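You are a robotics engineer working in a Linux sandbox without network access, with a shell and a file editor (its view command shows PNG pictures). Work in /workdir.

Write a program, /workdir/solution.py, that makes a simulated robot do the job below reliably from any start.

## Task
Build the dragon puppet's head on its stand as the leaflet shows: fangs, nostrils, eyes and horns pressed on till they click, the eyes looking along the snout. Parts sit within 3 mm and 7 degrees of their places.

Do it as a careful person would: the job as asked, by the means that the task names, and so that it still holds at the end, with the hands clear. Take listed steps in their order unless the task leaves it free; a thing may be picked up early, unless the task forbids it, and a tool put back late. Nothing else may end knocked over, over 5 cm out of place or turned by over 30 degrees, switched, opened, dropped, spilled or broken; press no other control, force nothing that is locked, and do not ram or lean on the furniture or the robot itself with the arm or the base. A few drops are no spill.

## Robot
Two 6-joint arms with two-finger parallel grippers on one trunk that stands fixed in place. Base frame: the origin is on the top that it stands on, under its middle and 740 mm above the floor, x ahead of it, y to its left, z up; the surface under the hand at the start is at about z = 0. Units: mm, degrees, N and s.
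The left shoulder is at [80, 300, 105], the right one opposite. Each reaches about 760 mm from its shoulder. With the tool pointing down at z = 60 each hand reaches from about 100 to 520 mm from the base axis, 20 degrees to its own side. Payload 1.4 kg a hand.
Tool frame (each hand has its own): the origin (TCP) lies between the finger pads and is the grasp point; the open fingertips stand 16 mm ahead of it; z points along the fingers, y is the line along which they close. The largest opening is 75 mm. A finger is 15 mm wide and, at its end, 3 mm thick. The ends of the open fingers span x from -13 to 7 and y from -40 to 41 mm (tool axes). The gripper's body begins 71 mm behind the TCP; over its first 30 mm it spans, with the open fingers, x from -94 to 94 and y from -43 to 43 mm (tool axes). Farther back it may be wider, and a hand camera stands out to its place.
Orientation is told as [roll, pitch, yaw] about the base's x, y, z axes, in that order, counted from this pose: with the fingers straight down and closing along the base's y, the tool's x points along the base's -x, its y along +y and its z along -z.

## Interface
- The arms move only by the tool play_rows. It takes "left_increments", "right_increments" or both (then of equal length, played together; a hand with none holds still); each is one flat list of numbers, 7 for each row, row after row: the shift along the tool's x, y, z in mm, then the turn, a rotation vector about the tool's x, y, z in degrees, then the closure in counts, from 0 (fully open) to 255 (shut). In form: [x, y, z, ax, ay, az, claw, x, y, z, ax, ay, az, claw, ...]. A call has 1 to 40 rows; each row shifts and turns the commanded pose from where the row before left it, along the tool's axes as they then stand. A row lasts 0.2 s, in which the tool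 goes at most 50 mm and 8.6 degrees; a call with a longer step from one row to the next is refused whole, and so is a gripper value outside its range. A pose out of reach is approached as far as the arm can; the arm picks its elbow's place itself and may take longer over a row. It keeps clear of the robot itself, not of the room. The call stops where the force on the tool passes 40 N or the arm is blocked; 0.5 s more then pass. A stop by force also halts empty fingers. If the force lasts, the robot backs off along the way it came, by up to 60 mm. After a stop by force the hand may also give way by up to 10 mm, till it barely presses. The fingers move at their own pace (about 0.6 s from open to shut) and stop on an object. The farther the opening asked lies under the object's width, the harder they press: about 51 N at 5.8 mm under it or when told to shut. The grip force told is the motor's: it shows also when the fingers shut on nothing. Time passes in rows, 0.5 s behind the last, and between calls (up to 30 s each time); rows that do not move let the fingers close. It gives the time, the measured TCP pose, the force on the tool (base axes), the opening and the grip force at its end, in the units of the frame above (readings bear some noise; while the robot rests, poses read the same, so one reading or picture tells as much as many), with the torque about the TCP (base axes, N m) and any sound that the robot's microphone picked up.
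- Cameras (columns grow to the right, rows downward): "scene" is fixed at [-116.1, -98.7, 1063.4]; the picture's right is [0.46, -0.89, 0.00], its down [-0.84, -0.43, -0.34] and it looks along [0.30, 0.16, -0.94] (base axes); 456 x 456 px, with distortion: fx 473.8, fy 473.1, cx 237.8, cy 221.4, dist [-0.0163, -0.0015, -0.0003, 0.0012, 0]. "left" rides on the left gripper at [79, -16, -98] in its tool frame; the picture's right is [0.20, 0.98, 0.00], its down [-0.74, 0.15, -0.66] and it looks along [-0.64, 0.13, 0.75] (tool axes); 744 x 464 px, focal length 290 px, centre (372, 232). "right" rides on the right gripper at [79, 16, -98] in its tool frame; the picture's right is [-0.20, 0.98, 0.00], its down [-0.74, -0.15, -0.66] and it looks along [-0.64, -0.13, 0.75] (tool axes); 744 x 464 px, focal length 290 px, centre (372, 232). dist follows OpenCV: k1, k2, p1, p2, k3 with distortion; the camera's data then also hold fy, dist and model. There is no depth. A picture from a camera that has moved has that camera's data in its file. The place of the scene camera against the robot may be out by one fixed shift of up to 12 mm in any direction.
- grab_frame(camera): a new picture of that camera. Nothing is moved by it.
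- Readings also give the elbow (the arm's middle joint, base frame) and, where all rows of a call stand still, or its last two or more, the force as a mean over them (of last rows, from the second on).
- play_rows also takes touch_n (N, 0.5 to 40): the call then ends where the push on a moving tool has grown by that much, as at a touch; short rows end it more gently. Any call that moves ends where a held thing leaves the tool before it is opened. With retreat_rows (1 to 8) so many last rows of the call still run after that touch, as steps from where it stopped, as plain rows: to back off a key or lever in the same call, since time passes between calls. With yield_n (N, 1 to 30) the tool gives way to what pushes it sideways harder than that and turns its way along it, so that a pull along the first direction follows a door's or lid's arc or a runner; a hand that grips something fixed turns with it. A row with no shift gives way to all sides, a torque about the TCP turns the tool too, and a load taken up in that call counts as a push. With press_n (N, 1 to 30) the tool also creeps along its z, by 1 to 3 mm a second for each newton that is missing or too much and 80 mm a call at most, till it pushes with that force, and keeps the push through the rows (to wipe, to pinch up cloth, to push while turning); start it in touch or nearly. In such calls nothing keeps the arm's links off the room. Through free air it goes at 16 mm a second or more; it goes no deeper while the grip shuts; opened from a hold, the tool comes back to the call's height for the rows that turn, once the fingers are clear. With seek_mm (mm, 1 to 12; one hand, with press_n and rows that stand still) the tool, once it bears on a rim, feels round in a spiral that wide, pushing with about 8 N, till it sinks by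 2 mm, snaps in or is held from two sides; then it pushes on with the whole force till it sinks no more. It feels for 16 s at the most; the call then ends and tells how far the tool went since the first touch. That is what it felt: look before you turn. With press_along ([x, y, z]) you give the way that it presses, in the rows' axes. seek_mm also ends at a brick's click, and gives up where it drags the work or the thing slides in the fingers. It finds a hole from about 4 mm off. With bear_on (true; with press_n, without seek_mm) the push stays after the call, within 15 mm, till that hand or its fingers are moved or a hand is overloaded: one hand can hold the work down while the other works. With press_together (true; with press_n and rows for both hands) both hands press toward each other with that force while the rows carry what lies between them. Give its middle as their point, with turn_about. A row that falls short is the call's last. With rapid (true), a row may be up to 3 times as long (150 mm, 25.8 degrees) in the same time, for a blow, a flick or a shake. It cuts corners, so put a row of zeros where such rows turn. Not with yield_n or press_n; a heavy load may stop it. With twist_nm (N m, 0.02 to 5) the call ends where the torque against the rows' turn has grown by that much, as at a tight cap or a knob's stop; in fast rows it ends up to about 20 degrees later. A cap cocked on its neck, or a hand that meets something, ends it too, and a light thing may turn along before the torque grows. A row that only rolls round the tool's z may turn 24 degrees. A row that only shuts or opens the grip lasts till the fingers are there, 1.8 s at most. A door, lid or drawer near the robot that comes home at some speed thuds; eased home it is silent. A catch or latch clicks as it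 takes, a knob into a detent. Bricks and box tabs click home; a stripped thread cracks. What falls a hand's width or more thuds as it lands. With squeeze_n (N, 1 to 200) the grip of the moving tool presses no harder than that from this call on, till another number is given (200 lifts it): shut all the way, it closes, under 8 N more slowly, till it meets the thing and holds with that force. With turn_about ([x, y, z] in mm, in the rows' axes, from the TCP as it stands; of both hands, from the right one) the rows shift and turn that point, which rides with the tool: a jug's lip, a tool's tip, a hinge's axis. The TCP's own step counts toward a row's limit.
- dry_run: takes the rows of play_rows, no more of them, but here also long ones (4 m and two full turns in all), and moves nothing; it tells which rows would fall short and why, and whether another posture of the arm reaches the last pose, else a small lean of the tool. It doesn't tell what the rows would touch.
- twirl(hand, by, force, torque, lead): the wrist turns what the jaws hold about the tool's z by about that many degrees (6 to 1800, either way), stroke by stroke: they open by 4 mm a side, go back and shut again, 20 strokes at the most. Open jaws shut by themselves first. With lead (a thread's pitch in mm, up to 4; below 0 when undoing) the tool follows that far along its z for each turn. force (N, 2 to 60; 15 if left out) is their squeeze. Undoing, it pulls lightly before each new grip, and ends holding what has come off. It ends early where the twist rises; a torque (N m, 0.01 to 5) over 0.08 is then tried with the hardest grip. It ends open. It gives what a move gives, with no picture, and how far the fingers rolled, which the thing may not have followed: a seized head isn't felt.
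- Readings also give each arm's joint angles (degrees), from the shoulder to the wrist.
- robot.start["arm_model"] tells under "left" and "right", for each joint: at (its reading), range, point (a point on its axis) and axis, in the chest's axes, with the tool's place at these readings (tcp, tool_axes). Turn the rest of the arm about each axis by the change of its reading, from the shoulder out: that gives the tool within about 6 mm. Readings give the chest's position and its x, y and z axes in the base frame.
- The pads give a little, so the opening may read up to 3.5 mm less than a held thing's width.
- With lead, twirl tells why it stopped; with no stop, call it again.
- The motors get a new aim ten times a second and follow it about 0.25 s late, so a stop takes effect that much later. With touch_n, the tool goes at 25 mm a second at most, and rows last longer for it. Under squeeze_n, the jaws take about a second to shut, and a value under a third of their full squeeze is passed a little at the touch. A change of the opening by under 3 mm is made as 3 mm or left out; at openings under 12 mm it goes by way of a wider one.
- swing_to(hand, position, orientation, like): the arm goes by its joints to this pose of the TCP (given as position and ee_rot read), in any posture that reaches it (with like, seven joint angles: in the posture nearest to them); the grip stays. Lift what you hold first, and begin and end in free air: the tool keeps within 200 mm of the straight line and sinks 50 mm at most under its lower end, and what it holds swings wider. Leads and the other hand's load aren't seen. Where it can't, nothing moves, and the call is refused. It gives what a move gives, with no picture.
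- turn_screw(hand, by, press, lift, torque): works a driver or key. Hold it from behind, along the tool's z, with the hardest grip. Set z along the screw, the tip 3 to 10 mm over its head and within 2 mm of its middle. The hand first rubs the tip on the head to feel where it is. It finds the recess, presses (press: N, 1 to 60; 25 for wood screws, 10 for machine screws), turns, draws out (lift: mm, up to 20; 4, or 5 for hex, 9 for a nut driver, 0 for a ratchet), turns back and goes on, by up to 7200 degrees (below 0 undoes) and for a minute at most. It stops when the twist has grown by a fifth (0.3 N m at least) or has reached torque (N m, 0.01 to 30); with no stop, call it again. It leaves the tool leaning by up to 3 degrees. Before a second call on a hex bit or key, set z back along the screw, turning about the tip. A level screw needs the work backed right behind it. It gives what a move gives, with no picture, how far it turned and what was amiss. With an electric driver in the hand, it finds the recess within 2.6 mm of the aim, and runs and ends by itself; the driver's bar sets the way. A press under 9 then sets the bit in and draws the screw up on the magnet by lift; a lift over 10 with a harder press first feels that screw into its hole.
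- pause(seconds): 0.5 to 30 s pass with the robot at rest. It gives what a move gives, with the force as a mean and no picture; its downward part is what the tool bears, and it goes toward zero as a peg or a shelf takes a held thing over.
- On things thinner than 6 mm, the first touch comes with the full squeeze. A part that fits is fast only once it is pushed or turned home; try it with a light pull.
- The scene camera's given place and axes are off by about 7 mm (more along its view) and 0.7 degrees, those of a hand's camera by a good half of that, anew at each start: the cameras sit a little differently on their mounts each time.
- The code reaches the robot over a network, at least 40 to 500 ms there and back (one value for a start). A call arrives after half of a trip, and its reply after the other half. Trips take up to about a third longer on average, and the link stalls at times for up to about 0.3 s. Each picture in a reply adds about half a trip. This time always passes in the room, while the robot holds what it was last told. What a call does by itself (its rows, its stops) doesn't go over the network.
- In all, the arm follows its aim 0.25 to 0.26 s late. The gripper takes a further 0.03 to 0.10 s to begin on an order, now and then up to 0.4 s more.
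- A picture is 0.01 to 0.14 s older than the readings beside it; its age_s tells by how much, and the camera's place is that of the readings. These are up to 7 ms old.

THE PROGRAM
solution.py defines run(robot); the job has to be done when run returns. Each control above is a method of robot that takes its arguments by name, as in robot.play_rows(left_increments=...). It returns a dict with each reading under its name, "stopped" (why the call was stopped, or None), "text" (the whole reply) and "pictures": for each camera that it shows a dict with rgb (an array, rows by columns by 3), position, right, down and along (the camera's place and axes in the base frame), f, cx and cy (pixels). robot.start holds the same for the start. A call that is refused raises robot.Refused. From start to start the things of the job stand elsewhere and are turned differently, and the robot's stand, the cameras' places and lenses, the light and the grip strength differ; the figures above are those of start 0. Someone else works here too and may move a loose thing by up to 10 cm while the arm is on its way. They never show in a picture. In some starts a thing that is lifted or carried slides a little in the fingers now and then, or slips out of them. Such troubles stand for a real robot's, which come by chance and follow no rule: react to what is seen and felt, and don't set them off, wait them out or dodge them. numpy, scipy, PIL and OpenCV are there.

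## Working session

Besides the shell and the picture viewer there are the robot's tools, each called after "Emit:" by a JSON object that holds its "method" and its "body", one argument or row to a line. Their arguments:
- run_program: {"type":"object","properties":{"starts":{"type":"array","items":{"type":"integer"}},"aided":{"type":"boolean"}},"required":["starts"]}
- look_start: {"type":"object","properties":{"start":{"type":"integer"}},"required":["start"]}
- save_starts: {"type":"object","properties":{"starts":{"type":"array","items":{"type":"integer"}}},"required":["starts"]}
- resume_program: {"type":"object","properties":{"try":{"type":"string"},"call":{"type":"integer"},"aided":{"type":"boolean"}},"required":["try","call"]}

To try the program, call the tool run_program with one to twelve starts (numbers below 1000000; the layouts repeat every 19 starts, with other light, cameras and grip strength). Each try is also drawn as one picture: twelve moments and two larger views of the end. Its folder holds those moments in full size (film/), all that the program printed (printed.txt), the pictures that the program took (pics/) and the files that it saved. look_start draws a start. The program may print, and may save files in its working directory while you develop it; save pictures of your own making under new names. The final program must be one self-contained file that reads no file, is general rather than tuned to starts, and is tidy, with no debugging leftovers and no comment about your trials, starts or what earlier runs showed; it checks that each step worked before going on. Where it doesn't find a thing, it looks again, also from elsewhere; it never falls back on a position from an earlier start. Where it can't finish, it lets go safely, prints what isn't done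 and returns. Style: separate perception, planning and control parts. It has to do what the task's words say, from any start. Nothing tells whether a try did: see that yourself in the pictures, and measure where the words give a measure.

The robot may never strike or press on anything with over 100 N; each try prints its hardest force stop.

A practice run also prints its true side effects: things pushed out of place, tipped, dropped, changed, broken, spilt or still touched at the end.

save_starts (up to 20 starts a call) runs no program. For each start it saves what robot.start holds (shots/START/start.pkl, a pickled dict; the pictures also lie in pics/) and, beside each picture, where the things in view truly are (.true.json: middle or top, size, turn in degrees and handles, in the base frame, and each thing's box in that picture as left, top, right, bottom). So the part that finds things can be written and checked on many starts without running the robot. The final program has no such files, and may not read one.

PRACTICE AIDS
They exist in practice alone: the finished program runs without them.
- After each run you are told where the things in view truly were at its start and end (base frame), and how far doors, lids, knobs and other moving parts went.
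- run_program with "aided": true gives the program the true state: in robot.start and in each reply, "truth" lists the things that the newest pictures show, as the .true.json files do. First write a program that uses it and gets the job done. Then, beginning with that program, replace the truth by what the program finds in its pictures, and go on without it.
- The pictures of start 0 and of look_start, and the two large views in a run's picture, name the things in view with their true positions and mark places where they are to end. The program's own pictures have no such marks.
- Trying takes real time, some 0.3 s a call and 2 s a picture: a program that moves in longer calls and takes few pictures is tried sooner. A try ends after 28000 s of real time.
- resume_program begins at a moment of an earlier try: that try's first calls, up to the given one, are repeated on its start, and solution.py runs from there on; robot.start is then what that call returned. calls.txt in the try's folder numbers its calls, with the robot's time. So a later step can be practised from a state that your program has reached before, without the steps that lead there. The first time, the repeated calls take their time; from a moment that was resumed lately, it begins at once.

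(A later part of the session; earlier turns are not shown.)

```bash
cd /workdir && cat src/e_world.py
```

```text
# ======================================================================
# Perception: what is known of the workplace
# ======================================================================

def camera_pose(picture):
    u, _, v = np.linalg.svd(np.stack([picture["right"], picture["down"], picture["along"]], 1))
    return pose(u @ v, picture["position"])


def read_pose(reply, side):
    rotation = Rotation.from_euler("xyz", reply[side + "_ee_rot"], degrees=True).as_matrix()
    return pose(rotation @ TOOL_DOWN, reply[side + "_position"])


def read_joints(reply, side):
    """The angles of the six joints that move, refined by the tool's pose, which is read more finely."""
    joints, read = np.delete(reply[side + "_joint angles"], 2), read_pose(reply, side)
    tool, points, axes = forward(side, joints)
    rates = np.hstack([np.radians(np.cross(axes, tool[:3, 3] - points)), axes])
    miss = np.r_[(read - tool)[:3, 3], turn_vector(read[:3, :3] @ tool[:3, :3].T)]
    return joints + np.linalg.solve(rates @ rates.T + np.eye(6), rates @ miss)


def fixed(kind, shape, frame):
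    return Body(kind, shape, Frame(frame))


def hand_bodies(tool, opening):
    return ([Body("finger", FINGERS[s], Frame(pose(None, s * opening / 2 * Y), parent=tool)) for s in (1, -1)]
            + [Body("arm", PALM, Frame(np.eye(4), parent=tool))])


def link_bodies(tool):
    points = tool.chain()[1]
    return [fixed("arm", shape, pose(turn_onto(Z, end - start), start))
            for shape, start, end in zip(LINKS, points[1:4], points[2:5])]


def arm_bodies(tool, opening):
    camera = Body("arm", CAMERA_BOX[tool.errors.side], Frame(np.eye(4), parent=tool))
    return hand_bodies(tool, opening) + link_bodies(tool) + [camera]


def middle_tint(paint):
    return np.mean(PAINTS[paint][:2], 0)


def gains_against(cast):
    gains = np.exp([-cast[0], 0, -cast[1]]).astype(np.float32)
    return gains / gains.mean()


def blueness(view, points):
    """How much bluer than red a view shows points. It is 0 where it does not show them or is too dark to tell."""
    pixels, depth = view.project(points)
    tints = tint(view.colours(pixels))
    return (tints[..., 1] - tints[..., 0]) * (tints[..., 2] > 3.3) * view.frames(pixels, depth)


def find_mat(views):
    """The mat's pose from pictures that together show most of it. It is the bluest thing, whatever the exposure."""
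    def matlike(points):
        shares = np.max([blueness(view, points) / felt for view, felt in zip(views, felts)], 0)
        warmth = np.min([blueness(view, points) for view in views], 0)
        return np.clip(4 * shares - 1.2, 0, 1) - 0.5 * (warmth < -0.35) - 0.05

    cell = 4.0
    flat = grid(np.arange(0, 760, cell), np.arange(-800, 800, cell), [MAT_TOP])[:, :, 0]
    felts = [max(np.percentile(blueness(view, flat), 95), 0.1) for view in views]
    blue = cv2.morphologyEx((matlike(flat) > 0.5).astype(np.uint8), cv2.MORPH_OPEN, np.ones((9, 9)))
    if blue.sum() * cell ** 2 < 1.2 * MAT_HALF.prod():
        raise Trouble("the mat is not in sight")
    middle, best = flat[blue > 0].mean(0), []
    for yaw in range(-30, 31, 2):
        points = middle + (flat - [380, 0, MAT_TOP]) @ turn(yaw * Z).T
        fit = cv2.blur(matlike(points), tuple(int(2 * half / cell) for half in MAT_HALF[::-1]))
        best.append((fit.max(), yaw, points[np.unravel_index(fit.argmax(), fit.shape)]))
    _, yaw, centre = max(best, key=lambda option: option[0])
    mat = Body("mat", SHAPES["mat"], Frame(pose(turn(yaw * Z), centre), Unknown([0.01, 0.01, 3, 20, 20, 0.01])))
    for view in views:
        view.bodies = [mat]
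    adjust(views, [mat], [mat.frame.error], (8, 5, 3))
    mat.frame = Frame(mat.pose(), Unknown([0.001, 0.001, 0.6, 8, 8, 0.001]))
    return mat


def seat_camera(views, errors):
    """Finds how a camera sits on its mount from where it shows the hand's own fingers."""
    fingers, options = [finger for view in views for finger in view.hand[:2]], []
    for shift in grid([-6, 0, 6], [-6, 0, 6], [-9, 0, 9]).reshape(-1, 3):
        errors.seating.value = np.r_[0, 0, 0, errors.mount[:3, :3] @ shift]
        options.append((agreement(adjust(views, fingers, [errors.seating], (12, 6, 3))), errors.seating.value))
    errors.seating.value = max(options, key=lambda option: option[0])[1]


WIDE_SEARCH = (14, 9, 6, 4, 2.5)

# How a part may have swung (degrees) and slid (mm) between the fingers.
SLIDES = np.array([(0, swing, 0, x, 0, z) for swing in (0, -11, 11) for x in (0, -5, 5) for z in (0, -5, 5)], float)


class Held:
    """A part between the fingers. They centre it and set it square, but leave it free to lie anywhere on the pads."""

    def __init__(self, kind, in_hand, grip):
        meant = inverse(grip.tools)
        pivot = grip.tools[:3, 3] + grip.tools[:3, :3] @ [0, 0, 9.0]
        if kind in SPUN and abs(grip.tools[2, 1]) < 0.5:
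            square = turn_onto(in_hand[:3, 2], in_hand[:3, 2] * [1, 0, 1])
        else:
            square = np.eye(3) if kind == "eye" else turn_onto(in_hand[:3, :3] @ grip.tools[:3, 1], Y)
        frame = turned_about(in_hand, square, apply(in_hand, pivot))
        if kind in TURNED:
            pivot = (EYE_MIDDLE if kind == "eye" else pivot * Z)
        self.nominal = shifted(frame, (apply(meant, pivot) - apply(frame, pivot)) * Y)
        self.kind, self.grip, self.pivot, self.carry, self.tries = kind, grip, pivot, None, 0
        lean, swing = {"eye": (1.5, 1.5), "fang": (0.8, 0.7), "nostril": (0.8, 0.7)}.get(kind, (0.8, 3.0))
        self.error = Unknown([lean, swing, lean, 1.5, 0.3, 1.5])

    def body(self, tool):
        return Body(self.kind, SHAPES[self.kind], Frame(self.nominal, self.error, self.pivot, tool))

    def in_hand(self):
        return Frame(self.nominal, self.error, self.pivot).local()


class World:
    """The things on the table and the arms' errors, as far as the pictures have told."""

    def __init__(self, start):
        self.errors = {side: ArmErrors(side, inverse(read_pose(start, side)) @ camera_pose(start["pictures"][side]))
                       for side in SIDES}
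        self.gains = {camera: np.ones(3, np.float32) for camera in SIDES + ("scene",)}
        self.furniture = [fixed("table", SHAPES["table"], np.eye(4)), fixed("arm", MAST, np.eye(4))]
        self.pedestals = {side: Body("arm", PEDESTAL, Frame(pose(None, arm_base(side) * [1, 1, 0]), parent=errors.ground))
                          for side, errors in self.errors.items()}
        self.mat = self.stand = None
        self.landmarks, self.walls, self.blocks, self.unexplored, self.loose, self.built = [], [], [], [], [], []
        self.held, self.tools, self.trails, self.mirages = {side: None for side in SIDES}, {}, [], []
        self.mishaps = collections.defaultdict(list)

    def things(self):
        return self.furniture + self.landmarks + self.loose + self.built

    def ground(self, points):
        """The height of the flat top that things at these points would lie on. Low points pass under the head."""
        height = np.zeros(points.shape[:-1])
        for body in self.landmarks + self.built:
            for hull in body.shape.hulls[:FLAT_TOPS.get(body.kind, 0)]:
                top = (body.pose()[2, 3] if body.seat else MAT_TOP) + hull.points[:, 2].max()
                over = (np.abs(apply(inverse(body.pose()), points) - hull.centre) < hull.half)[..., :2].all(-1)
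                height[over & (top > height) & (top < np.maximum(points[..., 2], 14) + 12)] = top
        return height

    def stands_on_mat(self, body):
        return body.pose()[2, 2] > 0.995 and self.ground(apply(body.pose(), 0.8 * body.shape.points)).min() > 0

    def settling(self, body):
        """How far up a body has to go to lie on the ground, unless it stands on or in something."""
        depth = -afloat(body, self.ground)
        return depth if abs(depth) < 5 and body.shape.radius < 40 and not body.seat else 0.0

    def tool(self, arm):
        """The frame of an arm's tool. It stays the same while the arm rests, and keeps its errors over short moves."""
        last = self.tools.get(arm.side)
        if last is None or np.abs(last.joints - arm.joints).max() > 0.06:
            kept = math.exp(-stretch(last.joints, arm.joints) / 150) if last else 0.0
            self.tools[arm.side] = ToolFrame(self.errors[arm.side], arm.joints, arm.headings,
                                             kept and kept * last.play.value, 0.13 - 0.07 * kept)
        return self.tools[arm.side]

    def space(self, side, other=None, without=()):
        """What an arm has to keep clear of, the other arm too if that is given."""
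        bodies = self.things() + self.walls + self.blocks + self.unexplored + [self.pedestals[OTHER[side]]]
        if other is not None:
            bodies += self.arm_and_load(other)
        return Space(self.errors[side], [body for body in bodies if body not in without], self.mishaps[side])

    def arm_and_load(self, arm):
        return arm_bodies(self.tool(arm), arm.opening) + self.loads(arm.side, self.tool(arm))

    def loads(self, side, tool):
        return [self.held[side].body(tool)] if self.held[side] else []

    def base(self, seat):
        return next(body for body in self.landmarks + self.built if body.kind == seat.base)

    def seat_pose(self, seat):
        return self.base(seat).pose() @ seat.pose

    def lying(self, kind):
        return [body for body in self.loose if body.kind == kind]

    def on_seat(self, seat):
        return next((body for body in self.built if body.seat is seat), None)

    def holding_spots(self, seat):
        """Where the seat's base has to be held down while a part is pressed on, if that would tip it."""
        beyond = apply(inverse(self.stand.pose()), self.seat_pose(seat)[:3, 3])[0]
        return HOLDS[seat.base, np.sign(beyond)] if abs(beyond) > 66 and seat.kind != "pin" else []

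    def take(self, side, body, held):
        self.loose, self.built = ([other for other in bodies if other is not body] for bodies in (self.loose, self.built))
        self.held[side] = held

    def lose(self, side, place):
        self.held[side] = None
        self.trails.append(place)

    def focus_on(self, seat):
        return None if seat.kind in BASES else self.seat_pose(seat)[:3, 3]

    def set_on(self, seat):
        self.built.append(Body(seat.kind, SHAPES[seat.kind], self.seated(seat, 1.0, 1.0)))
        self.built[-1].seat = seat
        return self.built[-1]

    def seated(self, seat, turns, shift):
        return Frame(seat.pose, Unknown([turns] * 3 + [shift] * 3), SHAPES[seat.kind].centre, self.base(seat).frame)

    def forget(self, body):
        self.built.remove(body)
        self.trails.append(self.seat_pose(body.seat)[:3, 3])

    def check(self, body, views):
        """Looks how a part sits on its seat, and tells whether it shows there. Where it has to click, the sound decides."""
        seat, base = body.seat, self.base(body.seat)
        body.frame = self.seated(seat, 2.0, 2.0)
        for view in views:
            view.focus = self.focus_on(seat)
        self.fit(views, [base])
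        rises = np.arange(0, seat.depth + 3, 4.0)[:, None]
        best_start(views, [body], body.frame.error, rises * np.r_[0, 0, 0, seat.pose[:3, 2]])
        merit = agreement([outline for outline in self.fit(views, [body, base], (3, 2)) if outline.body is body])
        astray = norm(apply(body.frame.local(), body.shape.points) - apply(seat.pose, body.shape.points)).max()
        print("CHECK", seat.kind, round(merit, 2), body.frame.error.value.round(1), round(astray, 1), base.frame.error.value.round(1))
        body.rise = max(seat.pose[:3, 2] @ body.frame.error.value[3:], 0.0)
        if not seat.clicks:
            body.home = merit > 0.2 and astray < 2.8 + 0.012 * body.shape.radius and body.rise < 2
        if body.home:
            body.frame = self.seated(seat, 1.0, 1.0)
        return merit > (0.08 if body.home else 0.2)

    def doubtful(self, views):
        """The parts on the head that do not show well at their places."""
        self.fit(views, [body for body in self.built if body.kind in BASES])
        small = [body for body in self.built if body.kind not in BASES + ("tongue",)]
        found = [outline for view in views for outline in outlines(view, small, 2.5)]
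        merits = [agreement([outline for outline in found if outline.body is body]) for body in small]
        print("FINAL", *[f"{body.kind}{merit * 100:.0f}" for body, merit in zip(small, merits)])
        return [body for body, merit in zip(small, merits) if merit < 0.12 or body.kind == "pin" or body.kind in PLATES and merit < 0.3]

    def review(self, body, views):
        """Recognises a loose part anew in near views, as whichever of its look-alikes suits them best."""
        self.loose.remove(body)
        place = np.r_[body.centre()[:2], self.ground(body.centre()[None])]
        witnesses = self.witnesses(views, place[2])
        same = loose_body(body.kind, body.pose(), 8.0, 4.0)
        options = [rate(views, turn_gaze(views, same) if body.kind == "eye" else same, self.ground, (12, 8, 5, 3, 2))]
        if options[0].merit < 0.65:
            options += [recognise(witnesses, kind, place, self.ground, 8 + 0.4 * body.shape.radius)
                        for kind in next(kinds for kinds in LOOK_ALIKES if body.kind in kinds)]
        print("REVIEW", *[f"{o.kind}{o.merit * 100:.0f}/{o.pose()[2, 2]:.1f}{'' if o.sure else '?'}" for o in options if o])
        best = max(filter(None, options), key=lambda option: option.merit + 0.03 * (option is options[0]))
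        if best.merit < 0.3:
            self.trails.append(place)
            self.mirages.append(place)
            raise Trouble(f"the {body.kind} is not where it was")
        if not self.missing()[best.kind] and self.lying(best.kind):
            mistaken = min(self.lying(best.kind), key=lambda other: other.merit)
            self.loose.remove(mistaken)
            self.trails.append(mistaken.centre())
        self.loose.append(best)
        witnesses.add(best)
        self.fit(views, [best], (3, 2))
        return best

    def free_spots(self, kind, without, count):
        """Spots on the mat or before it with room round them for a kind, at an easy reach for one arm or both."""
        size = 0.6 * SHAPES[kind].radius
        spots = np.vstack([self.on_mat(15, size + 22).reshape(-1, 3),
                           self.cells(-215, -MAT_HALF[0] - size - 22, -400, 400, 15).reshape(-1, 3) * [1, 1, 0]])
        others = [body for body in self.things() + self.blocks if body is not without and body.kind not in ("table", "mat")]
        room = Space(None, others).distances(spots + 6 * Z, 200.0) - size
        strain = np.array([np.abs(norm((spots - arm_base(side))[:, :2]) - 330) for side in SIDES])
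        weights = np.array([np.exp(np.minimum(room, 65) / 12 - (each / 90) ** 2 - 1.5 * (spots[:, 2] == 0)) * (room > 12) + 1e-30
                            for each in (*strain, strain.max(0))])
        return RANDOM.choice(spots, count, p=(weights / weights.sum(1, keepdims=True)).mean(0))

    def image(self, camera, picture):
        return cv2.GaussianBlur(picture["rgb"].astype(np.float32), (0, 0), 0.6) * self.gains[camera]

    def scene_view(self, picture):
        lens = np.array([[picture["f"], 0, picture["cx"]], [0, picture["f"], picture["cy"]], [0, 0, 1]])
        image = cv2.undistort(self.image("scene", picture), lens, np.asarray(picture.get("dist", np.zeros(5))))
        return View(image, picture["f"], lens[:2, 2] - 0.5, Frame(camera_pose(picture)))

    def hand_view(self, picture, arm, other):
        errors, tool, far = self.errors[arm.side], self.tool(arm), self.tool(other)
        view = View(self.image(arm.side, picture), picture["f"], (picture["cx"] - 0.5, picture["cy"] - 0.5),
                    Frame(errors.mount, errors.seating, parent=tool), tool=tool)
        view.hand, view.plays = hand_bodies(tool, arm.opening), [tool.play, far.play]
        view.loads = self.loads(arm.side, tool) + self.loads(other.side, far)
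        far_arm = arm_bodies(far, other.opening)
        view.holding = far_arm[:2] if self.held[other.side] else []
        view.robot = view.hand + link_bodies(tool)[:2] + far_arm + list(self.pedestals.values()) + view.loads
        view.bodies = self.things() + view.robot
        return view

    def fit(self, views, bodies, widths=(6, 4, 2.5, 2), loads=True):
        """Fits the bodies, the hands and what they hold to the views, and gives the outlines."""
        bodies = list(dict.fromkeys(bodies + [load for view in views for load in view.loads if loads]))
        unknowns = [body.frame.error for body in bodies] + [play for view in views for play in view.plays]
        return adjust(views, bodies + [finger for view in views for finger in view.holding], unknowns, widths)

    def find_load(self, side, views, anchors):
        """Fits the anchors and a held part that may have slid. Tells how well the part agrees with each view."""
        self.fit(views, anchors, WIDE_SEARCH, loads=False)
        best_start(views, [load for view in views for load in view.loads], self.held[side].error, SLIDES)
        found = self.fit(views, anchors, (4, 2.5, 2))
        return [agreement([o for o in found if o.view is view and o.body in view.loads]) for view in views]

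    def cells(self, x0, x1, y0, y1, spacing):
        """A level grid over a part of the table, told from the mat's middle."""
        return apply(self.mat.pose(), grid(np.arange(x0, x1, spacing), np.arange(y0, y1, spacing), [0.0])[:, :, 0])

    def on_mat(self, spacing, border=0.0):
        x, y = MAT_HALF - border
        return self.cells(-x, x, -y, y, spacing)

    def on_table(self, spacing):
        return self.cells(TABLE_BEYOND[0], MAT_HALF[0] + 110, TABLE_BEYOND[2] + 20, TABLE_BEYOND[3] - 20, spacing) * [1, 1, 0]

    def round_about(self, place, spacing):
        span = np.arange(-135, 136, spacing)
        return grid(span + place[0], span + place[1], [0.0])[:, :, 0]

    def over_stand(self, height, spacing):
        cells = grid(np.arange(-135, 135, spacing), np.arange(-40, 41, spacing), [height])[:, :, 0]
        return apply(self.stand.pose(), cells)

    def open_cells(self, cells):
        """Points just over the ground at those of the cells that are free of known things."""
        points = level(cells.reshape(-1, 3)[:, :2], self.ground(cells.reshape(-1, 3)) + 8)
        return points[Space(None, self.things() + self.walls + list(self.pedestals.values())).distances(points) > 4]

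    def witnesses(self, views, height=0.0):
        """Witnesses for what lies on the ground at about a height."""
        for view in views:
            view.bodies = self.things() + view.robot
        raised = [body for body in self.things() if body.kind in ("stand",) + BASES and body not in self.loose]
        below = raised[-1:] if height > 60 else raised[:1] if height > 22.5 else []
        return Witnesses(views, below + [body for body in self.things() if body.kind in ("table", "mat", "rack")])

    def place_mat(self, views):
        """Finds the mat. Till the hands' cameras have seen more, all round it counts as taken."""
        self.mat = find_mat(views)
        self.landmarks = [self.mat]
        x0, x1, y0, y1 = TABLE_BEYOND
        walls = [block(x1, x1 + 200, y0, y1, -50, 1200), block(x0, x1, y1, y1 + 200, -50, 1200),
                 block(x0, x1, y0 - 200, y0, -50, 1200)]
        self.walls = [Body("wall", Shape([Hull(points) for points in walls]), self.mat.frame)]
        board = pose(turn(25 * Y), [MAT_HALF[0] + 10, 0, -MAT_TOP])
        self.unexplored = [fixed("unknown", Shape([Hull(block(x0 + 70, x1, y0, y1, 0, 90))]), self.mat.pose()),
                           fixed("unknown", Shape([Hull(block(0, 200, y0, y1, 0, 600))]), self.mat.pose() @ board)]

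    def balance(self, views):
        """Takes out each camera's colour cast, going by the mat and the table."""
        for side in SIDES:
            witnesses = self.witnesses([view for view in views if view.tool.errors.side == side])
            bare = self.cells(-270, -180, -400, 400, 15) * [1, 1, 0]
            casts = [np.median(np.vstack([tints for _, tints, _ in witnesses.tints(cells.reshape(-1, 3))]), 0)[:2]
                     - middle_tint(paint) for cells, paint in ((self.on_mat(15, 35), "blue"), (bare, "wood"))]
            gains = gains_against(np.mean(casts, 0))
            self.gains[side] = self.gains[side] * gains
            for view in witnesses.views:
                view.image *= gains

    def calibrate(self, views, bodies, widths):
        """Fits the arms' errors and the bodies' places together."""
        fingers = [body for view in views for body in view.hand[:2]]
        unknowns = [unknown for errors in self.errors.values() for unknown in errors.unknowns]
        unknowns += [body.frame.error for body in bodies] + [view.tool.play for view in views]
        return adjust(views, bodies + fingers, unknowns, widths, most=160)

    def calibrate_on_mat(self, views):
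        """Finds the arms' errors from where their cameras show the mat. An arm that does not agree is begun anew."""
        arms = self.errors.values()
        coarse = [unknown for errors in arms for unknown in (errors.offsets, errors.footing)] + [self.mat.frame.error]
        for least in np.linspace(0.55, 0.3, 8):
            adjust(views, [self.mat], coarse, (45, 30, 20, 12, 8, 5), most=120)
            found = [outline for outline in self.calibrate(views, [self.mat], (4, 2.5)) if outline.body is self.mat]
            astray = [errors for errors in arms if agreement([o for o in found if o.view.tool.errors is errors]) < least]
            if not astray:
                return
            for unknown in [view.tool.play for view in views] + [u for e in astray for u in e.unknowns if u is not e.seating]:
                unknown.value = unknown.expected
            for errors in astray:
                errors.offsets.value = RANDOM.normal(size=6) * [0.5, 0.5, 0.5, 3, 2, 4]
        raise Trouble("the hands' pictures do not agree with the mat")

    def missing(self):
        """How many parts of each kind are not accounted for."""
        known = self.loose + self.built + [grip for grip in self.held.values() if grip]
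        return COUNTS - collections.Counter(part.kind for part in known)

    def search(self, views, cells):
        """Looks among the cells for the parts that are not accounted for. Where a near look found nothing, it asks more."""
        def plausible(body):
            return body.merit > 0.5 or all(norm((body.centre() - place)[:2]) > 14 for place in self.mirages)

        witnesses, missing = self.witnesses(views, cells[0, 0, 2]), self.missing()
        for kinds in LOOK_ALIKES:
            self.loose += discover(witnesses, {kind: missing[kind] for kind in kinds}, cells, self.ground, plausible)

    def take_in(self, views):
        """Learns the arms' errors and what stands on the table from views all over it."""
        self.balance(views)
        for errors in self.errors.values():
            seat_camera([view for view in views if view.tool.errors is errors][::2], errors)
        self.calibrate_on_mat(views)
        self.furniture[1].frame.nominal = pose(None, np.mean([errors.footing.value[3:] for errors in self.errors.values()], 0))
        for view in views:
            view.tool.play.hold([0.02] * 6)
        self.landmarks, self.loose = [self.mat], []
        leaflet = find_leaflet(self.witnesses(views).views, self.mat.pose())
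        self.landmarks += [leaflet] if leaflet else []
        for kind in ("stand", "rack"):
            self.landmarks += discover(self.witnesses(views), {kind: 1}, self.on_mat(8) * [1, 1, 0], self.ground, self.stands_on_mat)
        self.stand = next((body for body in self.landmarks if body.kind == "stand"), None)
        if self.stand is None:
            raise Trouble("the stand is not in sight")
        if self.stand.pose()[1, 0] < 0:
            self.stand.frame = loose_body("stand", self.stand.pose() @ pose(turn(180 * Z))).frame
        self.search(views, self.on_table(5))
        self.loose = [body for body in self.loose if body.merit > 0.5]
        self.calibrate(views, [self.mat, self.stand] + self.loose, (3, 2))
        self.search(views, self.on_table(5))
        self.blocks = wooden_blocks(Witnesses(views, self.furniture[:1] + [self.mat]), self.on_mat(3, 5))
        self.unexplored = [] if leaflet else self.unexplored[1:]
```

```bash
cd /workdir && cat src/c_kit.py src/h_control.py
```

```text
# Paints: a line of tints (redness, blueness) from end to end, its width, the darkest and the brightest.
PAINTS = {
    "black": ((0.02, -0.02), (0.25, -0.33), 0.13, 4, 90),
    "blue": ((-0.22, 0.29), (-0.08, 0.17), 0.10, 12, 160),
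    "brass": ((0.25, -0.68), (0.32, -1.50), 0.13, 12, 255),
    "green": ((-0.24, -0.35), (-0.55, -0.80), 0.16, 12, 255),
    "iris": ((0.26, -0.70), (0.35, -1.80), 0.15, 25, 255),
    "lime": ((-0.06, -0.50), (-0.05, -1.30), 0.13, 20, 255),
    "olive": ((-0.03, -0.48), (-0.05, -1.10), 0.12, 20, 255),
    "orange": ((0.56, -0.70), (0.72, -1.20), 0.15, 20, 255),
    "peg": ((0.18, -0.30), (0.32, -0.55), 0.17, 30, 255),
    "pink": ((0.45, 0.00), (0.70, -0.03), 0.11, 30, 255),
    "purple": ((0.34, 0.15), (0.46, 0.66), 0.16, 15, 255),
    "red": ((0.80, -0.06), (1.40, -0.07), 0.18, 15, 255),
    "scarlet": ((0.80, -0.42), (1.30, -0.22), 0.22, 15, 255),
    "shaded": ((0.19, -0.30), (0.32, -0.56), 0.09, 30, 150),
    "slate": ((-0.01, 0.04), (0.12, -0.15), 0.08, 15, 130),
    "steel": ((0.00, 0.00), (0.12, -0.15), 0.09, 40, 255),
    "white": ((-0.02, 0.02), (0.13, -0.19), 0.08, 55, 255),
    "wood": ((0.16, -0.29), (0.31, -0.54), 0.09, 25, 255),
    "yellow": ((0.17, -0.68), (0.30, -1.30), 0.13, 20, 255),
}

MAT_TOP, MAT_HALF = 9.0, np.array([146.7, 426.6])
TABLE_BEYOND = (-300.0, 420.0, -645.0, 590.0)
POST_TOP, JAW_FLOOR, JAW_TOP, SNOUT_TOP, SKULL_TOP = 55.3, 18.3, 38.2, 39.0, 57.1
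FANG_PEGS = [(x, y) for y in (-16.5, 16.5) for x in (55.6, 95.6)]
TONGUE_PEGS = [(27.7, 0.0), (82.7, 0.0)]
NOSTRIL_PEGS = [(105.6, -12.5), (105.6, 12.5)]
EYE_PEGS = [(-0.3, -15.0), (-0.3, 15.0)]
HORN_PEGS = [(-39.3, -17.0), (-39.3, 17.0)]
EYE_MIDDLE, GAZE = 14.6 * Z, turn(-15 * Y) @ X


def pegs(places, floor, height):
    profile = [(2.4, floor), (2.4, floor + height - 0.8), (1.8, floor + height)]
    return [Hull(lathe(profile, x, y, 16), "peg") for x, y in places]


def hole(outline, z, paint):
    return Mark(level(outline[::-1], z), Z, paint)


def bore(paint, x=0.0):
    return facing_mark(circle(2.7, count=16)[::-1], [x, 0, 0], -Z, paint)


def mirrored(half):
    return half + [(-x, z) for x, z in half[-2::-1]]


def plate(half, paint, cores):
    """An upright 4 mm plate, from one half of its outline and the convex pieces that fill it."""
    x, z = np.array(mirrored(half), float).T
    faces = [Mark(np.c_[-s * x, np.full(len(x), 2.0 * s), z], s * Y, paint, closed=False) for s in (1, -1)]
    return Shape([Hull([(x, y, z) for x, z in core for y in (-2, 2)]) for core in cores], faces)


def stand_shape():
    posts = [Hull(lathe([(13.9, 14.2), (13.9, POST_TOP)], x), "wood") for x in (-60, 60)]
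    pins = [Hull(lathe([(3.9, POST_TOP), (3.9, 64), (3.1, 65)], x), "steel") for x in (-60, 60)]
    return Shape([Hull(slab(-99.9, 99.9, 44.9, 0, 14.2, 15.2, 15.2, 2.2, 2.2), "slate")] + posts + pins)


def jaw_shape():
    hulls = [Hull(slab(-120, 119.9, 26.0, 0, JAW_FLOOR, 8.5, 18.2, 3.9, 3.3), "olive"),
             Hull(slab(-120, 7.6, 25.9, 15.8, JAW_TOP, 5.9, 5.9, 0.3, 0.8), "green")]
    mouth = level(np.roll(rounded(0, 111.7, 22.5, 1, 14.1), -14, 0), JAW_FLOOR)[6:-6]
    marks = [Mark(mouth, Z, "pink", closed=False), hole(rectangle(-111.8, -78.4, -15.3, 15.3), JAW_TOP, "green")]
    marks += [facing_mark(circle(3.2, count=16)[::-1], [-95.2, s * 25.9, 28.2], s * Y, "green") for s in (1, -1)]
    return Shape(hulls + pegs(FANG_PEGS, JAW_FLOOR, 5.6) + pegs(TONGUE_PEGS, JAW_FLOOR, 7.6), marks)


def skull_shape():
    hulls = [Hull(slab(-124.2, 18.4, 28.0, 17.6, SKULL_TOP, 8.5, 8.5, 3.2, 4.4), "green"),
             Hull(slab(0, 123.8, 25.2, 17.2, SNOUT_TOP, 4, 19.1, 2.8, 2.2), "green"),
             Hull(block(-116.3, -83.7, -14.9, 14.9, 0, 18), "wood")]
    hulls += [Hull([(x, y, z) for x, z in ((14, low), (28 - 0.7 * (low - 39), low), (28 - 0.7 * (high - 39), high), (14, high))
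                    for y in (-19, 19)]) for low, high in ((39, 42), (42, 46), (46, 50), (50, 56))]
    hulls += pegs(NOSTRIL_PEGS, SNOUT_TOP, 7.0) + pegs(EYE_PEGS + HORN_PEGS, SKULL_TOP, 6.8)
    slots = [rectangle(-113.5, -109.1, -18.2, 18.2)] + [rectangle(-84.8, -63.8, y - 2.2, y + 2.2) for y in (-18, 18)]
    marks = [hole(rectangle(31.3, 88.3, -2.1, 2.1), SNOUT_TOP, "green")] + [hole(s, SKULL_TOP, "green") for s in slots]
    return Shape(hulls, marks)


def eye_shape():
    ball = [(11.9 * math.sin(a), 14.6 - 11.9 * math.cos(a)) for a in np.radians(np.linspace(45, 175, 12))]
    marks = [bore("white"), facing_mark(circle(7.0), EYE_MIDDLE + 9.6 * GAZE, GAZE, "iris"),
             facing_mark(circle(4.1)[::-1], EYE_MIDDLE + 11.7 * GAZE, GAZE, "iris")]
    return Shape([Hull(lathe(ball), "white"), Hull(lathe([(9.5, 0), (9.5, 7)]), "white")], marks)


def frill_shape():
    spikes = [((46.3, 58.2)[k % 2] * math.cos(k * math.pi / 14), 13.2 + (46.3, 58.2)[k % 2] * math.sin(k * math.pi / 14))
              for k in range(1, 8)]
    return plate([(17.9, 0), (17.9, 11.8)] + spikes, "scarlet",
                 [rectangle(-17, 17, 0, 20), mirrored([(17, 13), (54, 26), (43, 48), (24, 63), (0, 68)])])


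def finger_shape(s):
    tip = np.vstack([block(-4.9, 6.6, -0.2 * s, 2.6 * s, 13.7, 13.7), block(-33.4, 6.7, 0.6 * s, 8.2 * s, -18, -18)])
    middle = np.vstack([block(-36, 8.5, -0.5 * s, 10 * s, -16, -16), block(-60, 8.5, -0.5 * s, 20 * s, -41, -41)])
    root = np.vstack([block(-60, 8.5, 0, 20 * s, -41, -41), block(-94, 8.5, -2 * s, 28 * s, -52, -71)])
    return Shape([Hull(tip, "black"), Hull(middle), Hull(root)])


EAR_OUTLINE = [(10, 0), (10, 9), (13.9, 23.9), (9, 37.7), (0, 47.7)]
CREST_TIPS = [(-18.7, 32), (0, 36.8), (18.7, 32)]
SHAPES = {
    "table": Shape([Hull(block(-400, 1000, -1200, 1200, -100, 0))]),
    "mat": Shape([Hull(block(-MAT_HALF[0] - 3, MAT_HALF[0] + 3, -MAT_HALF[1] - 3, MAT_HALF[1] + 3, -9, -0.1))],
                 [Mark(level(rectangle(-MAT_HALF[0], MAT_HALF[0], -MAT_HALF[1], MAT_HALF[1]), 0.0), Z, "blue")]),
    "stand": stand_shape(),
    "rack": Shape([Hull(block(-99.8, 99.8, -42.2, 42.2, 0, 11.9), "wood")]),
    "leaflet": Shape([Hull(block(0, 3, -210, 210, 2, 299), "white"), Hull(block(3, 40, -190, 190, 20, 280))]),
    "jaw": jaw_shape(),
    "skull": skull_shape(),
    "tongue": Shape([Hull(slab(-61.7, 61.7, 7.9, 0, 9.1, 2, 7.4, 0.6, 0.6), "red")],
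                    [hole(circle(2.7, x, count=16), 9.1, "red") for x in (-48.3, 6.7)] + [bore("red", x) for x in (-48.3, 6.7)]),
    "fang": Shape([Hull(lathe([(6, 0), (6, 9), (4.4, 13.1), (1.2, 17.9)]), "white")], [bore("white")]),
    "pin": Shape([Hull(lathe([(7.9, 46.8), (7.9, 61.7), (7.1, 62.5)]), "yellow"),
                  Hull(lathe([(1.5, 0), (2.5, 1.5), (2.5, 46.8)]), "brass")]),
    "crest": plate([(28, 0), (28, 21.7), (18.7, 32.7), (9.3, 21.7), (0, 37.6)], "orange",
                   [rectangle(-27.5, 27.5, 0, 21.5)] + [[(x - 8.8, 21), (x + 8.8, 21), (x, z)] for x, z in CREST_TIPS]),
    "nostril": Shape([Hull(lathe([(7.5, 0), (7.9, 3.8), (7.9, 8.8), (5.9, 12)]), "lime")],
                     [hole(circle(3.7), 12.0, "lime"), bore("lime")]),
    "eye": eye_shape(),
    "ear": plate(EAR_OUTLINE, "purple", [np.multiply(mirrored(EAR_OUTLINE), [0.95, 0.98])]),
    "horn": Shape([Hull(lathe([(8, 0), (8, 15.6), (5.9, 30.5), (1.5, 51.8)]), "yellow")], [bore("yellow")]),
    "frill": frill_shape(),
}

FINGERS = {s: finger_shape(s) for s in (1, -1)}
PALM = Shape([Hull(block(-94, 7, -44, 44, -88, -68)), Hull(lathe([(30, -150), (30, -88)], -TCP_OFFSET, count=12)),
              Hull(block(-93, -70, -20, 20, -112, -88))])
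CAMERA_BOX = {side: Shape([Hull(block(72, 101, y - 14, y + 14, -124, -95)), Hull(block(-15, 75, -17, 17, -126, -112))])
              for side, y in (("left", -16), ("right", 16))}
LINKS = [Shape([Hull(lathe([(radius, -radius), (radius, length + radius)], count=10))])
         for radius, length in ((50, UPPER_ARM), (42, FOREARM), (48, WRIST))]
MAST = Shape([Hull(lathe([(52, 0), (52, 1000)], count=12))])
PEDESTAL = Shape([Hull(lathe([(56, 0), (56, 150)], count=12)), Hull(block(-46, 46, -111, 111, -6, 9))])
FINGERTIP, FULL_OPENING = 15.4, 75.0


def leaning(*angles):
    """Own directions that point up when a thing is tipped about its y axis by these angles."""
    return [turn(angle * Y) @ Z for angle in angles]


def rolled(*angles):
    return [turn(angle * X) @ Z for angle in angles]


# How a kind is looked for: the paints of its bulk, its own directions that may point up, the heights
# over the ground at which it may lie, and heights at which its paint then shows.
Looks = collections.namedtuple("Looks", "paints ups lifts levels")
LOOKS = {
    "stand": Looks(("slate",), [Z], [0], [10]),
    "rack": Looks(("wood",), [Z], [0], [8]),
    "skull": Looks(("green",), rolled(*range(0, 360, 18)) + leaning(-5), [0, 8], [20, 35]),
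    "jaw": Looks(("green", "olive", "pink"), rolled(0, 20, -20, 90, -90, 180), [0, 7], [10, 25]),
    "tongue": Looks(("red",), rolled(0, 90), [0], [5, 12]),
    "frill": Looks(("scarlet",), rolled(0, 90), [0, -9], [2, 20]),
    "crest": Looks(("orange",), rolled(0, 90), [0, -9], [2, 8]),
    "ear": Looks(("purple",), rolled(0, 90), [0, -9], [2, 14]),
    "pin": Looks(("yellow", "brass"), leaning(83, 90, 180), [0, 6], [8, 14]),
    "horn": Looks(("yellow",), leaning(0, 90, 98), [0], [7, 14]),
    "eye": Looks(("white", "iris"), leaning(0, 70, 100, 135, 180), [0], [13]),
    "nostril": Looks(("lime",), leaning(0, 90, 180), [0], [6]),
    "fang": Looks(("white",), leaning(0, 90, 112), [0], [6]),
}
# How many of a thing's first pieces have flat tops that parts may come to lie on.
FLAT_TOPS = {"mat": 1, "rack": 1, "stand": 1, "jaw": 2, "skull": 2}
BASES = ("jaw", "skull")
PLATES = ("crest", "ear", "frill")
SPUN = ("fang", "pin", "nostril", "horn")
TURNED = SPUN + ("eye",)
LOOK_ALIKES = (("skull",), ("jaw",), ("tongue",), ("frill",), ("crest",), ("ear",), ("pin", "horn"), ("nostril",),
               ("eye", "fang"))

# Where a part belongs: on which base, at which pose on it, how deep it goes in, and whether it has to click.
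Seat = collections.namedtuple("Seat", "kind base pose depth clicks")
SEATS = [
    Seat("jaw", "stand", pose(None, [-7.6, 0, POST_TOP]), 9.7, False),
    Seat("tongue", "jaw", pose(None, [76.0, 0, JAW_FLOOR]), 7.6, False),
    *(Seat("fang", "jaw", pose(None, [x, y, JAW_FLOOR]), 5.6, True) for x, y in FANG_PEGS),
    Seat("skull", "jaw", pose(None, [5.0, 0, 21.0]), 17.2, False),
    Seat("pin", "jaw", pose(turn(-90 * X), [-95.2, -20.9, 28.2]), 46.8, False),
    Seat("crest", "skull", pose(None, [61.0, 0, SNOUT_TOP - 9.6]), 9.6, False),
    *(Seat("nostril", "skull", pose(None, [x, y, SNOUT_TOP]), 7.0, True) for x, y in NOSTRIL_PEGS),
    *(Seat("eye", "skull", pose(None, [x, y, SKULL_TOP]), 6.8, True) for x, y in EYE_PEGS),
    *(Seat("ear", "skull", pose(None, [-74.3, y, SKULL_TOP - 9.6]), 9.6, False) for y in (-18, 18)),
    *(Seat("horn", "skull", pose(None, [x, y, SKULL_TOP]), 6.8, True) for x, y in HORN_PEGS),
    Seat("frill", "skull", pose(turn(90 * Z), [-110.7, 0, SKULL_TOP - 9.6]), 9.6, False),
]
COUNTS = collections.Counter(seat.kind for seat in SEATS)


def patch(x, y, z):
    """Points 2 mm apart or less over the given spans (or single values)."""
    spans = [np.linspace(*span, int(abs(span[1] - span[0]) / 2) + 2) if np.ndim(span) else [span] for span in (x, y, z)]
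    return np.array(list(itertools.product(*spans)))


# Where a part may be gripped: along which of its axes the fingers close, its width
# there, the points midway between the pads, how many of them make a firm grip, and what speaks against the place.
Zone = collections.namedtuple("Zone", "across width points enough drawback")
ZONES = {
    "jaw": [Zone(Y, 52.0, patch((-45, 5), 0, (4, 36)), 110, 0), Zone(Y, 52.0, patch((-110, 0), 0, (4, 36)), 110, 1),
            Zone(Z, 38.2, patch((-70, 3), (-21, 21), 19.1), 90, 0.5)],
    "skull": [Zone(Y, 56.0, patch((-75, -15), 0, (22, 52)), 110, 0), Zone(Y, 56.0, patch((-115, 10), 0, (22, 52)), 110, 1),
              Zone(Z, 39.7, patch((-80, -5), (-23, 23), 37.2), 90, 0.5), Zone(Z, 21.8, patch((35, 95), (-22, 22), 28.1), 90, 1)],
    "tongue": [Zone(Y, 15.8, patch((-14, 14), 0, (1, 8)), 26, 0), Zone(Y, 15.8, patch((-58, 50), 0, (1, 8)), 22, 1.5),
               Zone(Z, 9.1, patch((-55, 50), (-7, 7), 4.55), 30, 1)],
    "fang": [Zone(Y, 12.0, patch(0, 0, (0.5, 9)), 4, 0), Zone(Z, 17.9, patch((-0.5, 0.5), (-0.5, 0.5), 9), 4, 3)],
    "pin": [Zone(Y, 15.8, patch(0, 0, (47.5, 61.5)), 5, 0), Zone(Y, 5.0, patch(0, 0, (8, 44)), 6, 1),
            Zone(Z, 62.5, patch((-0.5, 0.5), (-0.5, 0.5), 31.2), 4, 4)],
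    "nostril": [Zone(Y, 15.8, patch(0, 0, (2.5, 8.8)), 4, 0), Zone(Z, 12.0, patch((-3, 3), (-3, 3), 6), 18, 1.5)],
    "eye": [Zone(Y, 23.8, patch(0, 0, (10.6, 18.6)), 6, 0)],
    "horn": [Zone(Y, 16.0, patch(0, 0, (1, 15.6)), 5.5, 0)],
    "crest": [Zone(Y, 4.0, np.vstack([patch((-14, 14), 0, (11, 21)), patch((-3, 3), 0, (23, 31))]), 45, 0),
              Zone(Y, 4.0, np.vstack([patch((-27, 27), 0, (1, 21)), patch((16, 22), 0, (23, 27)), patch((-22, -16), 0, (23, 27))]), 45, 0.7),
              Zone(X, 56.0, patch(0, (-1, 1), (1, 21)), 9, 1)],
    "ear": [Zone(Y, 4.0, patch((-8, 8), 0, (16, 38)), 50, 0), Zone(X, 27.8, patch(0, (-1, 1), (21, 27)), 8, 1)],
    "frill": [Zone(Y, 4.0, patch((-14, 14), 0, (25, 57)), 70, 0), Zone(Y, 4.0, patch((-42, 42), 0, (15, 39)), 70, 1),
              Zone(X, 35.8, patch(0, (-1, 1), (1, 9)), 10, 1)],
}


# The height in a part that comes level with the face of its seat.
SHOULDERS = {"tongue": 0, "fang": 0, "pin": 46.8, "nostril": 0, "eye": 0, "horn": 0, "crest": 9.6, "ear": 9.6, "frill": 9.6}

# Where a hand may hold a base down while a part is pressed on beyond the stand's front post, or its rear one.
HOLDS = {("jaw", 1): patch((-68, -35), (-3, 3), JAW_TOP), ("jaw", -1): patch((-20, 0), (-3, 3), JAW_TOP),
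         ("skull", 1): patch((-95, -50), (-2, 2), SKULL_TOP),
         ("skull", -1): np.vstack([patch((40, 70), y, SNOUT_TOP) for y in (-13, 13)])}

# The directions that point up when a kind is put down, each with how far askew (degrees) it still falls into place.
RESTS = {"jaw": [(Z, 0)], "skull": [(*leaning(-4.6), 0)], "tongue": [(Z, 0)], "pin": [(*leaning(84), 20)],
         "fang": [(Z, 26), (Z, 26), (X, 14)], "nostril": [(Z, 30), (Z, 30), (X, 16)],
         "eye": [(Z, 20), (Z, 20), (*leaning(80), 20)], "horn": [(Z, 16), (Z, 16), (*leaning(98), 20)],
         "crest": [(Z, 0), (Y, 0)], "ear": [(Y, 0)], "frill": [(Y, 0)]}


def sameness(kind):
    """The half turns that leave a kind as it was."""
    if kind == "tongue":
        return [np.eye(4), turned_about(np.eye(4), turn(180 * X), SHAPES[kind].centre)]
    return [np.eye(4), pose(turn(180 * Z))] if kind in PLATES + ("stand", "rack") else [np.eye(4)]


# ======================================================================
# Control
# ======================================================================

STICTION = np.array([0.07, 0.13, 0.13, 0.1, 0.1, 0.1])


class Rig:
    """The robot, with the newest readings of both arms and all that it has heard."""

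    def __init__(self, robot):
        self.robot, self.sounds = robot, []
        self.arms = {side: Arm(self, side, robot.start) for side in SIDES}

    def call(self, control, **arguments):
        try:
            reply = getattr(self.robot, control)(**arguments)
        except self.robot.Refused as refusal:
            raise Trouble(f"{control} was refused: {refusal}") from refusal
        for arm in self.arms.values():
            arm.read(reply)
        self.sounds += [reply["heard"]] if reply.get("heard") else []
        return reply

    def picture(self, camera):
        return self.robot.grab_frame(camera=camera)["pictures"][camera]


class Friction:
    """How far each joint stays behind its aim: by a droop and, against the way that it moves, by stiction."""

    def __init__(self):
        self.state = np.c_[np.zeros(6), STICTION]
        self.covariance = np.tile(np.diag([0.6, 0.04]) ** 2, (6, 1, 1))

    def lag(self, ways):
        return self.state[:, 0] + ways * self.state[:, 1]

    def doubt(self, spread):
        self.covariance += np.diag([spread, 0.01]) ** 2

    def learn(self, ways, lags):
        rows = np.c_[np.abs(ways), ways]
        spread = (self.covariance * rows[:, None]).sum(-1)
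        gain = spread / ((rows * spread).sum(1) + (STICTION * 0.8) ** 2)[:, None]
        self.state += gain * (lags - self.lag(ways))[:, None]
        self.state = np.clip(self.state, [-2.5, 0.02], [2.5, 0.8])
        self.covariance -= gain[:, :, None] * spread[:, None]


def ways_of(steps, least):
    return np.sign(steps) * (np.abs(steps) > least)


class Arm:
    """One arm, driven by its joint angles. aim is where the motors were last told to go."""

    def __init__(self, rig, side, start):
        self.rig, self.side = rig, side
        self.turned_at, self.headings, self.claw = read_joints(start, side), np.zeros(6), 0.0
        self.idle_forces = collections.deque([5.0] * 3, 41)
        self.read(start)
        self.start_afresh()

    def start_afresh(self):
        self.aim, self.friction = self.joints.copy(), Friction()

    def read(self, reply):
        self.opening, self.force = reply[self.side + "_opening"], np.array(reply[self.side + "_contact_force"])
        self.joints = read_joints(reply, self.side)
        step = self.joints - self.turned_at
        moved = np.abs(step) > 0.07
        self.headings = np.where(moved, np.clip(self.headings + step / 0.12, -1, 1), self.headings)
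        self.turned_at = np.where(moved, self.joints, self.turned_at)

    def strain(self):
        """By how much (N) the force on the tool passes what the joints' friction explains."""
        return norm(self.force) - 2.8 - 1.5 * np.median(self.idle_forces)

    def play(self, aims, rest=0, **options):
        """Sends one row for each aim, then rows at rest. A stop leaves the aim about where the arm is."""
        aims = np.clip(np.vstack([aims] + [aims[-1]] * rest), JOINT_LOW - [0, 0, 12, 0, 6, 0], JOINT_HIGH + [0, 0, 0, 0, 6, 0])
        for first in range(0, len(aims), 40):
            tools = forward(self.side, np.vstack([self.aim, aims[first:first + 40]]))[0]
            steps = np.linalg.inv(tools[:-1]) @ tools[1:]
            rows = np.c_[steps[:, :3, 3], turn_vector(steps), np.full(len(steps), self.claw)]
            reply = self.rig.call("play_rows", **{self.side + "_increments": rows.ravel().tolist()}, **options)
            self.aim = aims[first:first + 40][-1]
            if reply["stopped"]:
                for arm in self.rig.arms.values():
                    if arm is self or arm.side in reply["stopped"]:
                        arm.start_afresh()
                raise Blocked(f"the {self.side} arm was stopped: {reply['stopped']}")
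            if "out of reach" in reply["text"]:
                self.start_afresh()
                raise OutOfReach(f"a pose is out of the {self.side} arm's reach")

    def paced(self, start, end, step, easing=0.0):
        """Aims from start to end, at most step (mm) apart and closer near the ends."""
        fine = between(start, end, 2.0)
        tools = forward(self.side, fine)[0]
        relative = np.linalg.inv(tools[:-1]) @ tools[1:]
        length = np.max([norm(relative[:, :3, 3]), norm(turn_vector(relative)) * 5.5,
                         stretch(fine[:-1], fine[1:]) * 0.6], 0) + 1e-9
        along = np.cumsum(length) - length / 2
        pace = np.minimum(step, 4 + easing * np.minimum(along, along[-1] - along)) if easing else step
        clock = np.r_[0, np.cumsum(length / pace)]
        shares = np.interp(np.linspace(0, clock[-1], math.ceil(clock[-1]) + 1)[1:], clock, np.linspace(0, 1, len(fine)))
        return start + (end - start) * shares[:, None]

    def arrive(self, path, ways, doubt):
        """Ends a move through free air: learns how the joints lag, or backs off if the arm has met something."""
        self.idle_forces.append(norm(self.force))
        short = gap(*forward(self.side, np.array([self.joints, path[-1]]))[0])[0]
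        if self.strain() > (1.5 if short > 3.5 else 5.0):
            trail = np.vstack([between(a, b, 6.0) for a, b in zip(path, path[1:])])
            back = trail[max(np.argmin(stretch(trail, self.joints)) - 4, 0)]
            self.play(self.paced(self.aim, back + self.friction.lag(0.0), 10.0), rest=2)
            raise Blocked(f"the {self.side} arm has met something")
        self.friction.doubt(doubt)
        if self.strain() < 0:
            self.friction.learn(ways, self.aim - self.joints)

    def follow(self, path, step=42.0):
        """Goes along the corners of a path of the joints and comes to rest."""
        ways = ways_of(np.diff(path, axis=0), 0.4)
        corners = [self.aim] + [joints + self.friction.lag(way) for joints, way in zip(path[1:], ways)]
        self.play(np.vstack([self.paced(a, b, step, 0.7) for a, b in zip(corners, corners[1:])]), rest=2)
        self.headings = np.where(ways[-1] != 0, ways[-1], self.headings)
        self.arrive(path, ways[-1], 0.3)

    def glide(self, path, free=True):
        """Goes through closely spaced postures, making up for friction. Unless it is free, it may touch things."""
        start = anchor = self.joints
        ways, aims = np.zeros(6), []
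        for joints in path:
            moving = np.abs(joints - anchor) > 0.03
            ways, anchor = np.where(moving, np.sign(joints - anchor), ways), np.where(moving, joints, anchor)
            aims.append(joints + self.friction.lag(ways))
        self.play(np.vstack([self.paced(self.aim, aims[0], 10.0), *aims[1:]]), rest=3)
        if free:
            self.arrive([start, *path], ways, 0.04 + 0.002 * stretch(start, path[-1]))

    def settle(self, joints, within):
        """Corrects till the tool is within so many mm of where these joints put it."""
        for _ in range(3):
            now, goal = forward(self.side, np.array([self.joints, joints]))[0]
            if self.strain() > 0 or norm((goal - now)[:3, 3] * [1, 1, 0.5]) < within and gap(now, goal)[1] < 0.3 + within:
                break
            self.glide(between(self.joints, joints, 3.0)[1:])

    def push(self, joints, beyond):
        """Aims beyond a posture, so that the soft joints push."""
        self.play(self.paced(self.aim, joints + beyond + self.friction.lag(np.tanh(beyond / 0.3)), 4.0), rest=2)

    def holds(self, width):
        return max(width - 4.5, 1.0) < self.opening < width + 2.0

    def grip(self, opening, **options):
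        self.claw = float(np.clip(255 * (1 - opening / FULL_OPENING), 0, 255))
        self.play(self.aim[None], rest=2, **options)
```

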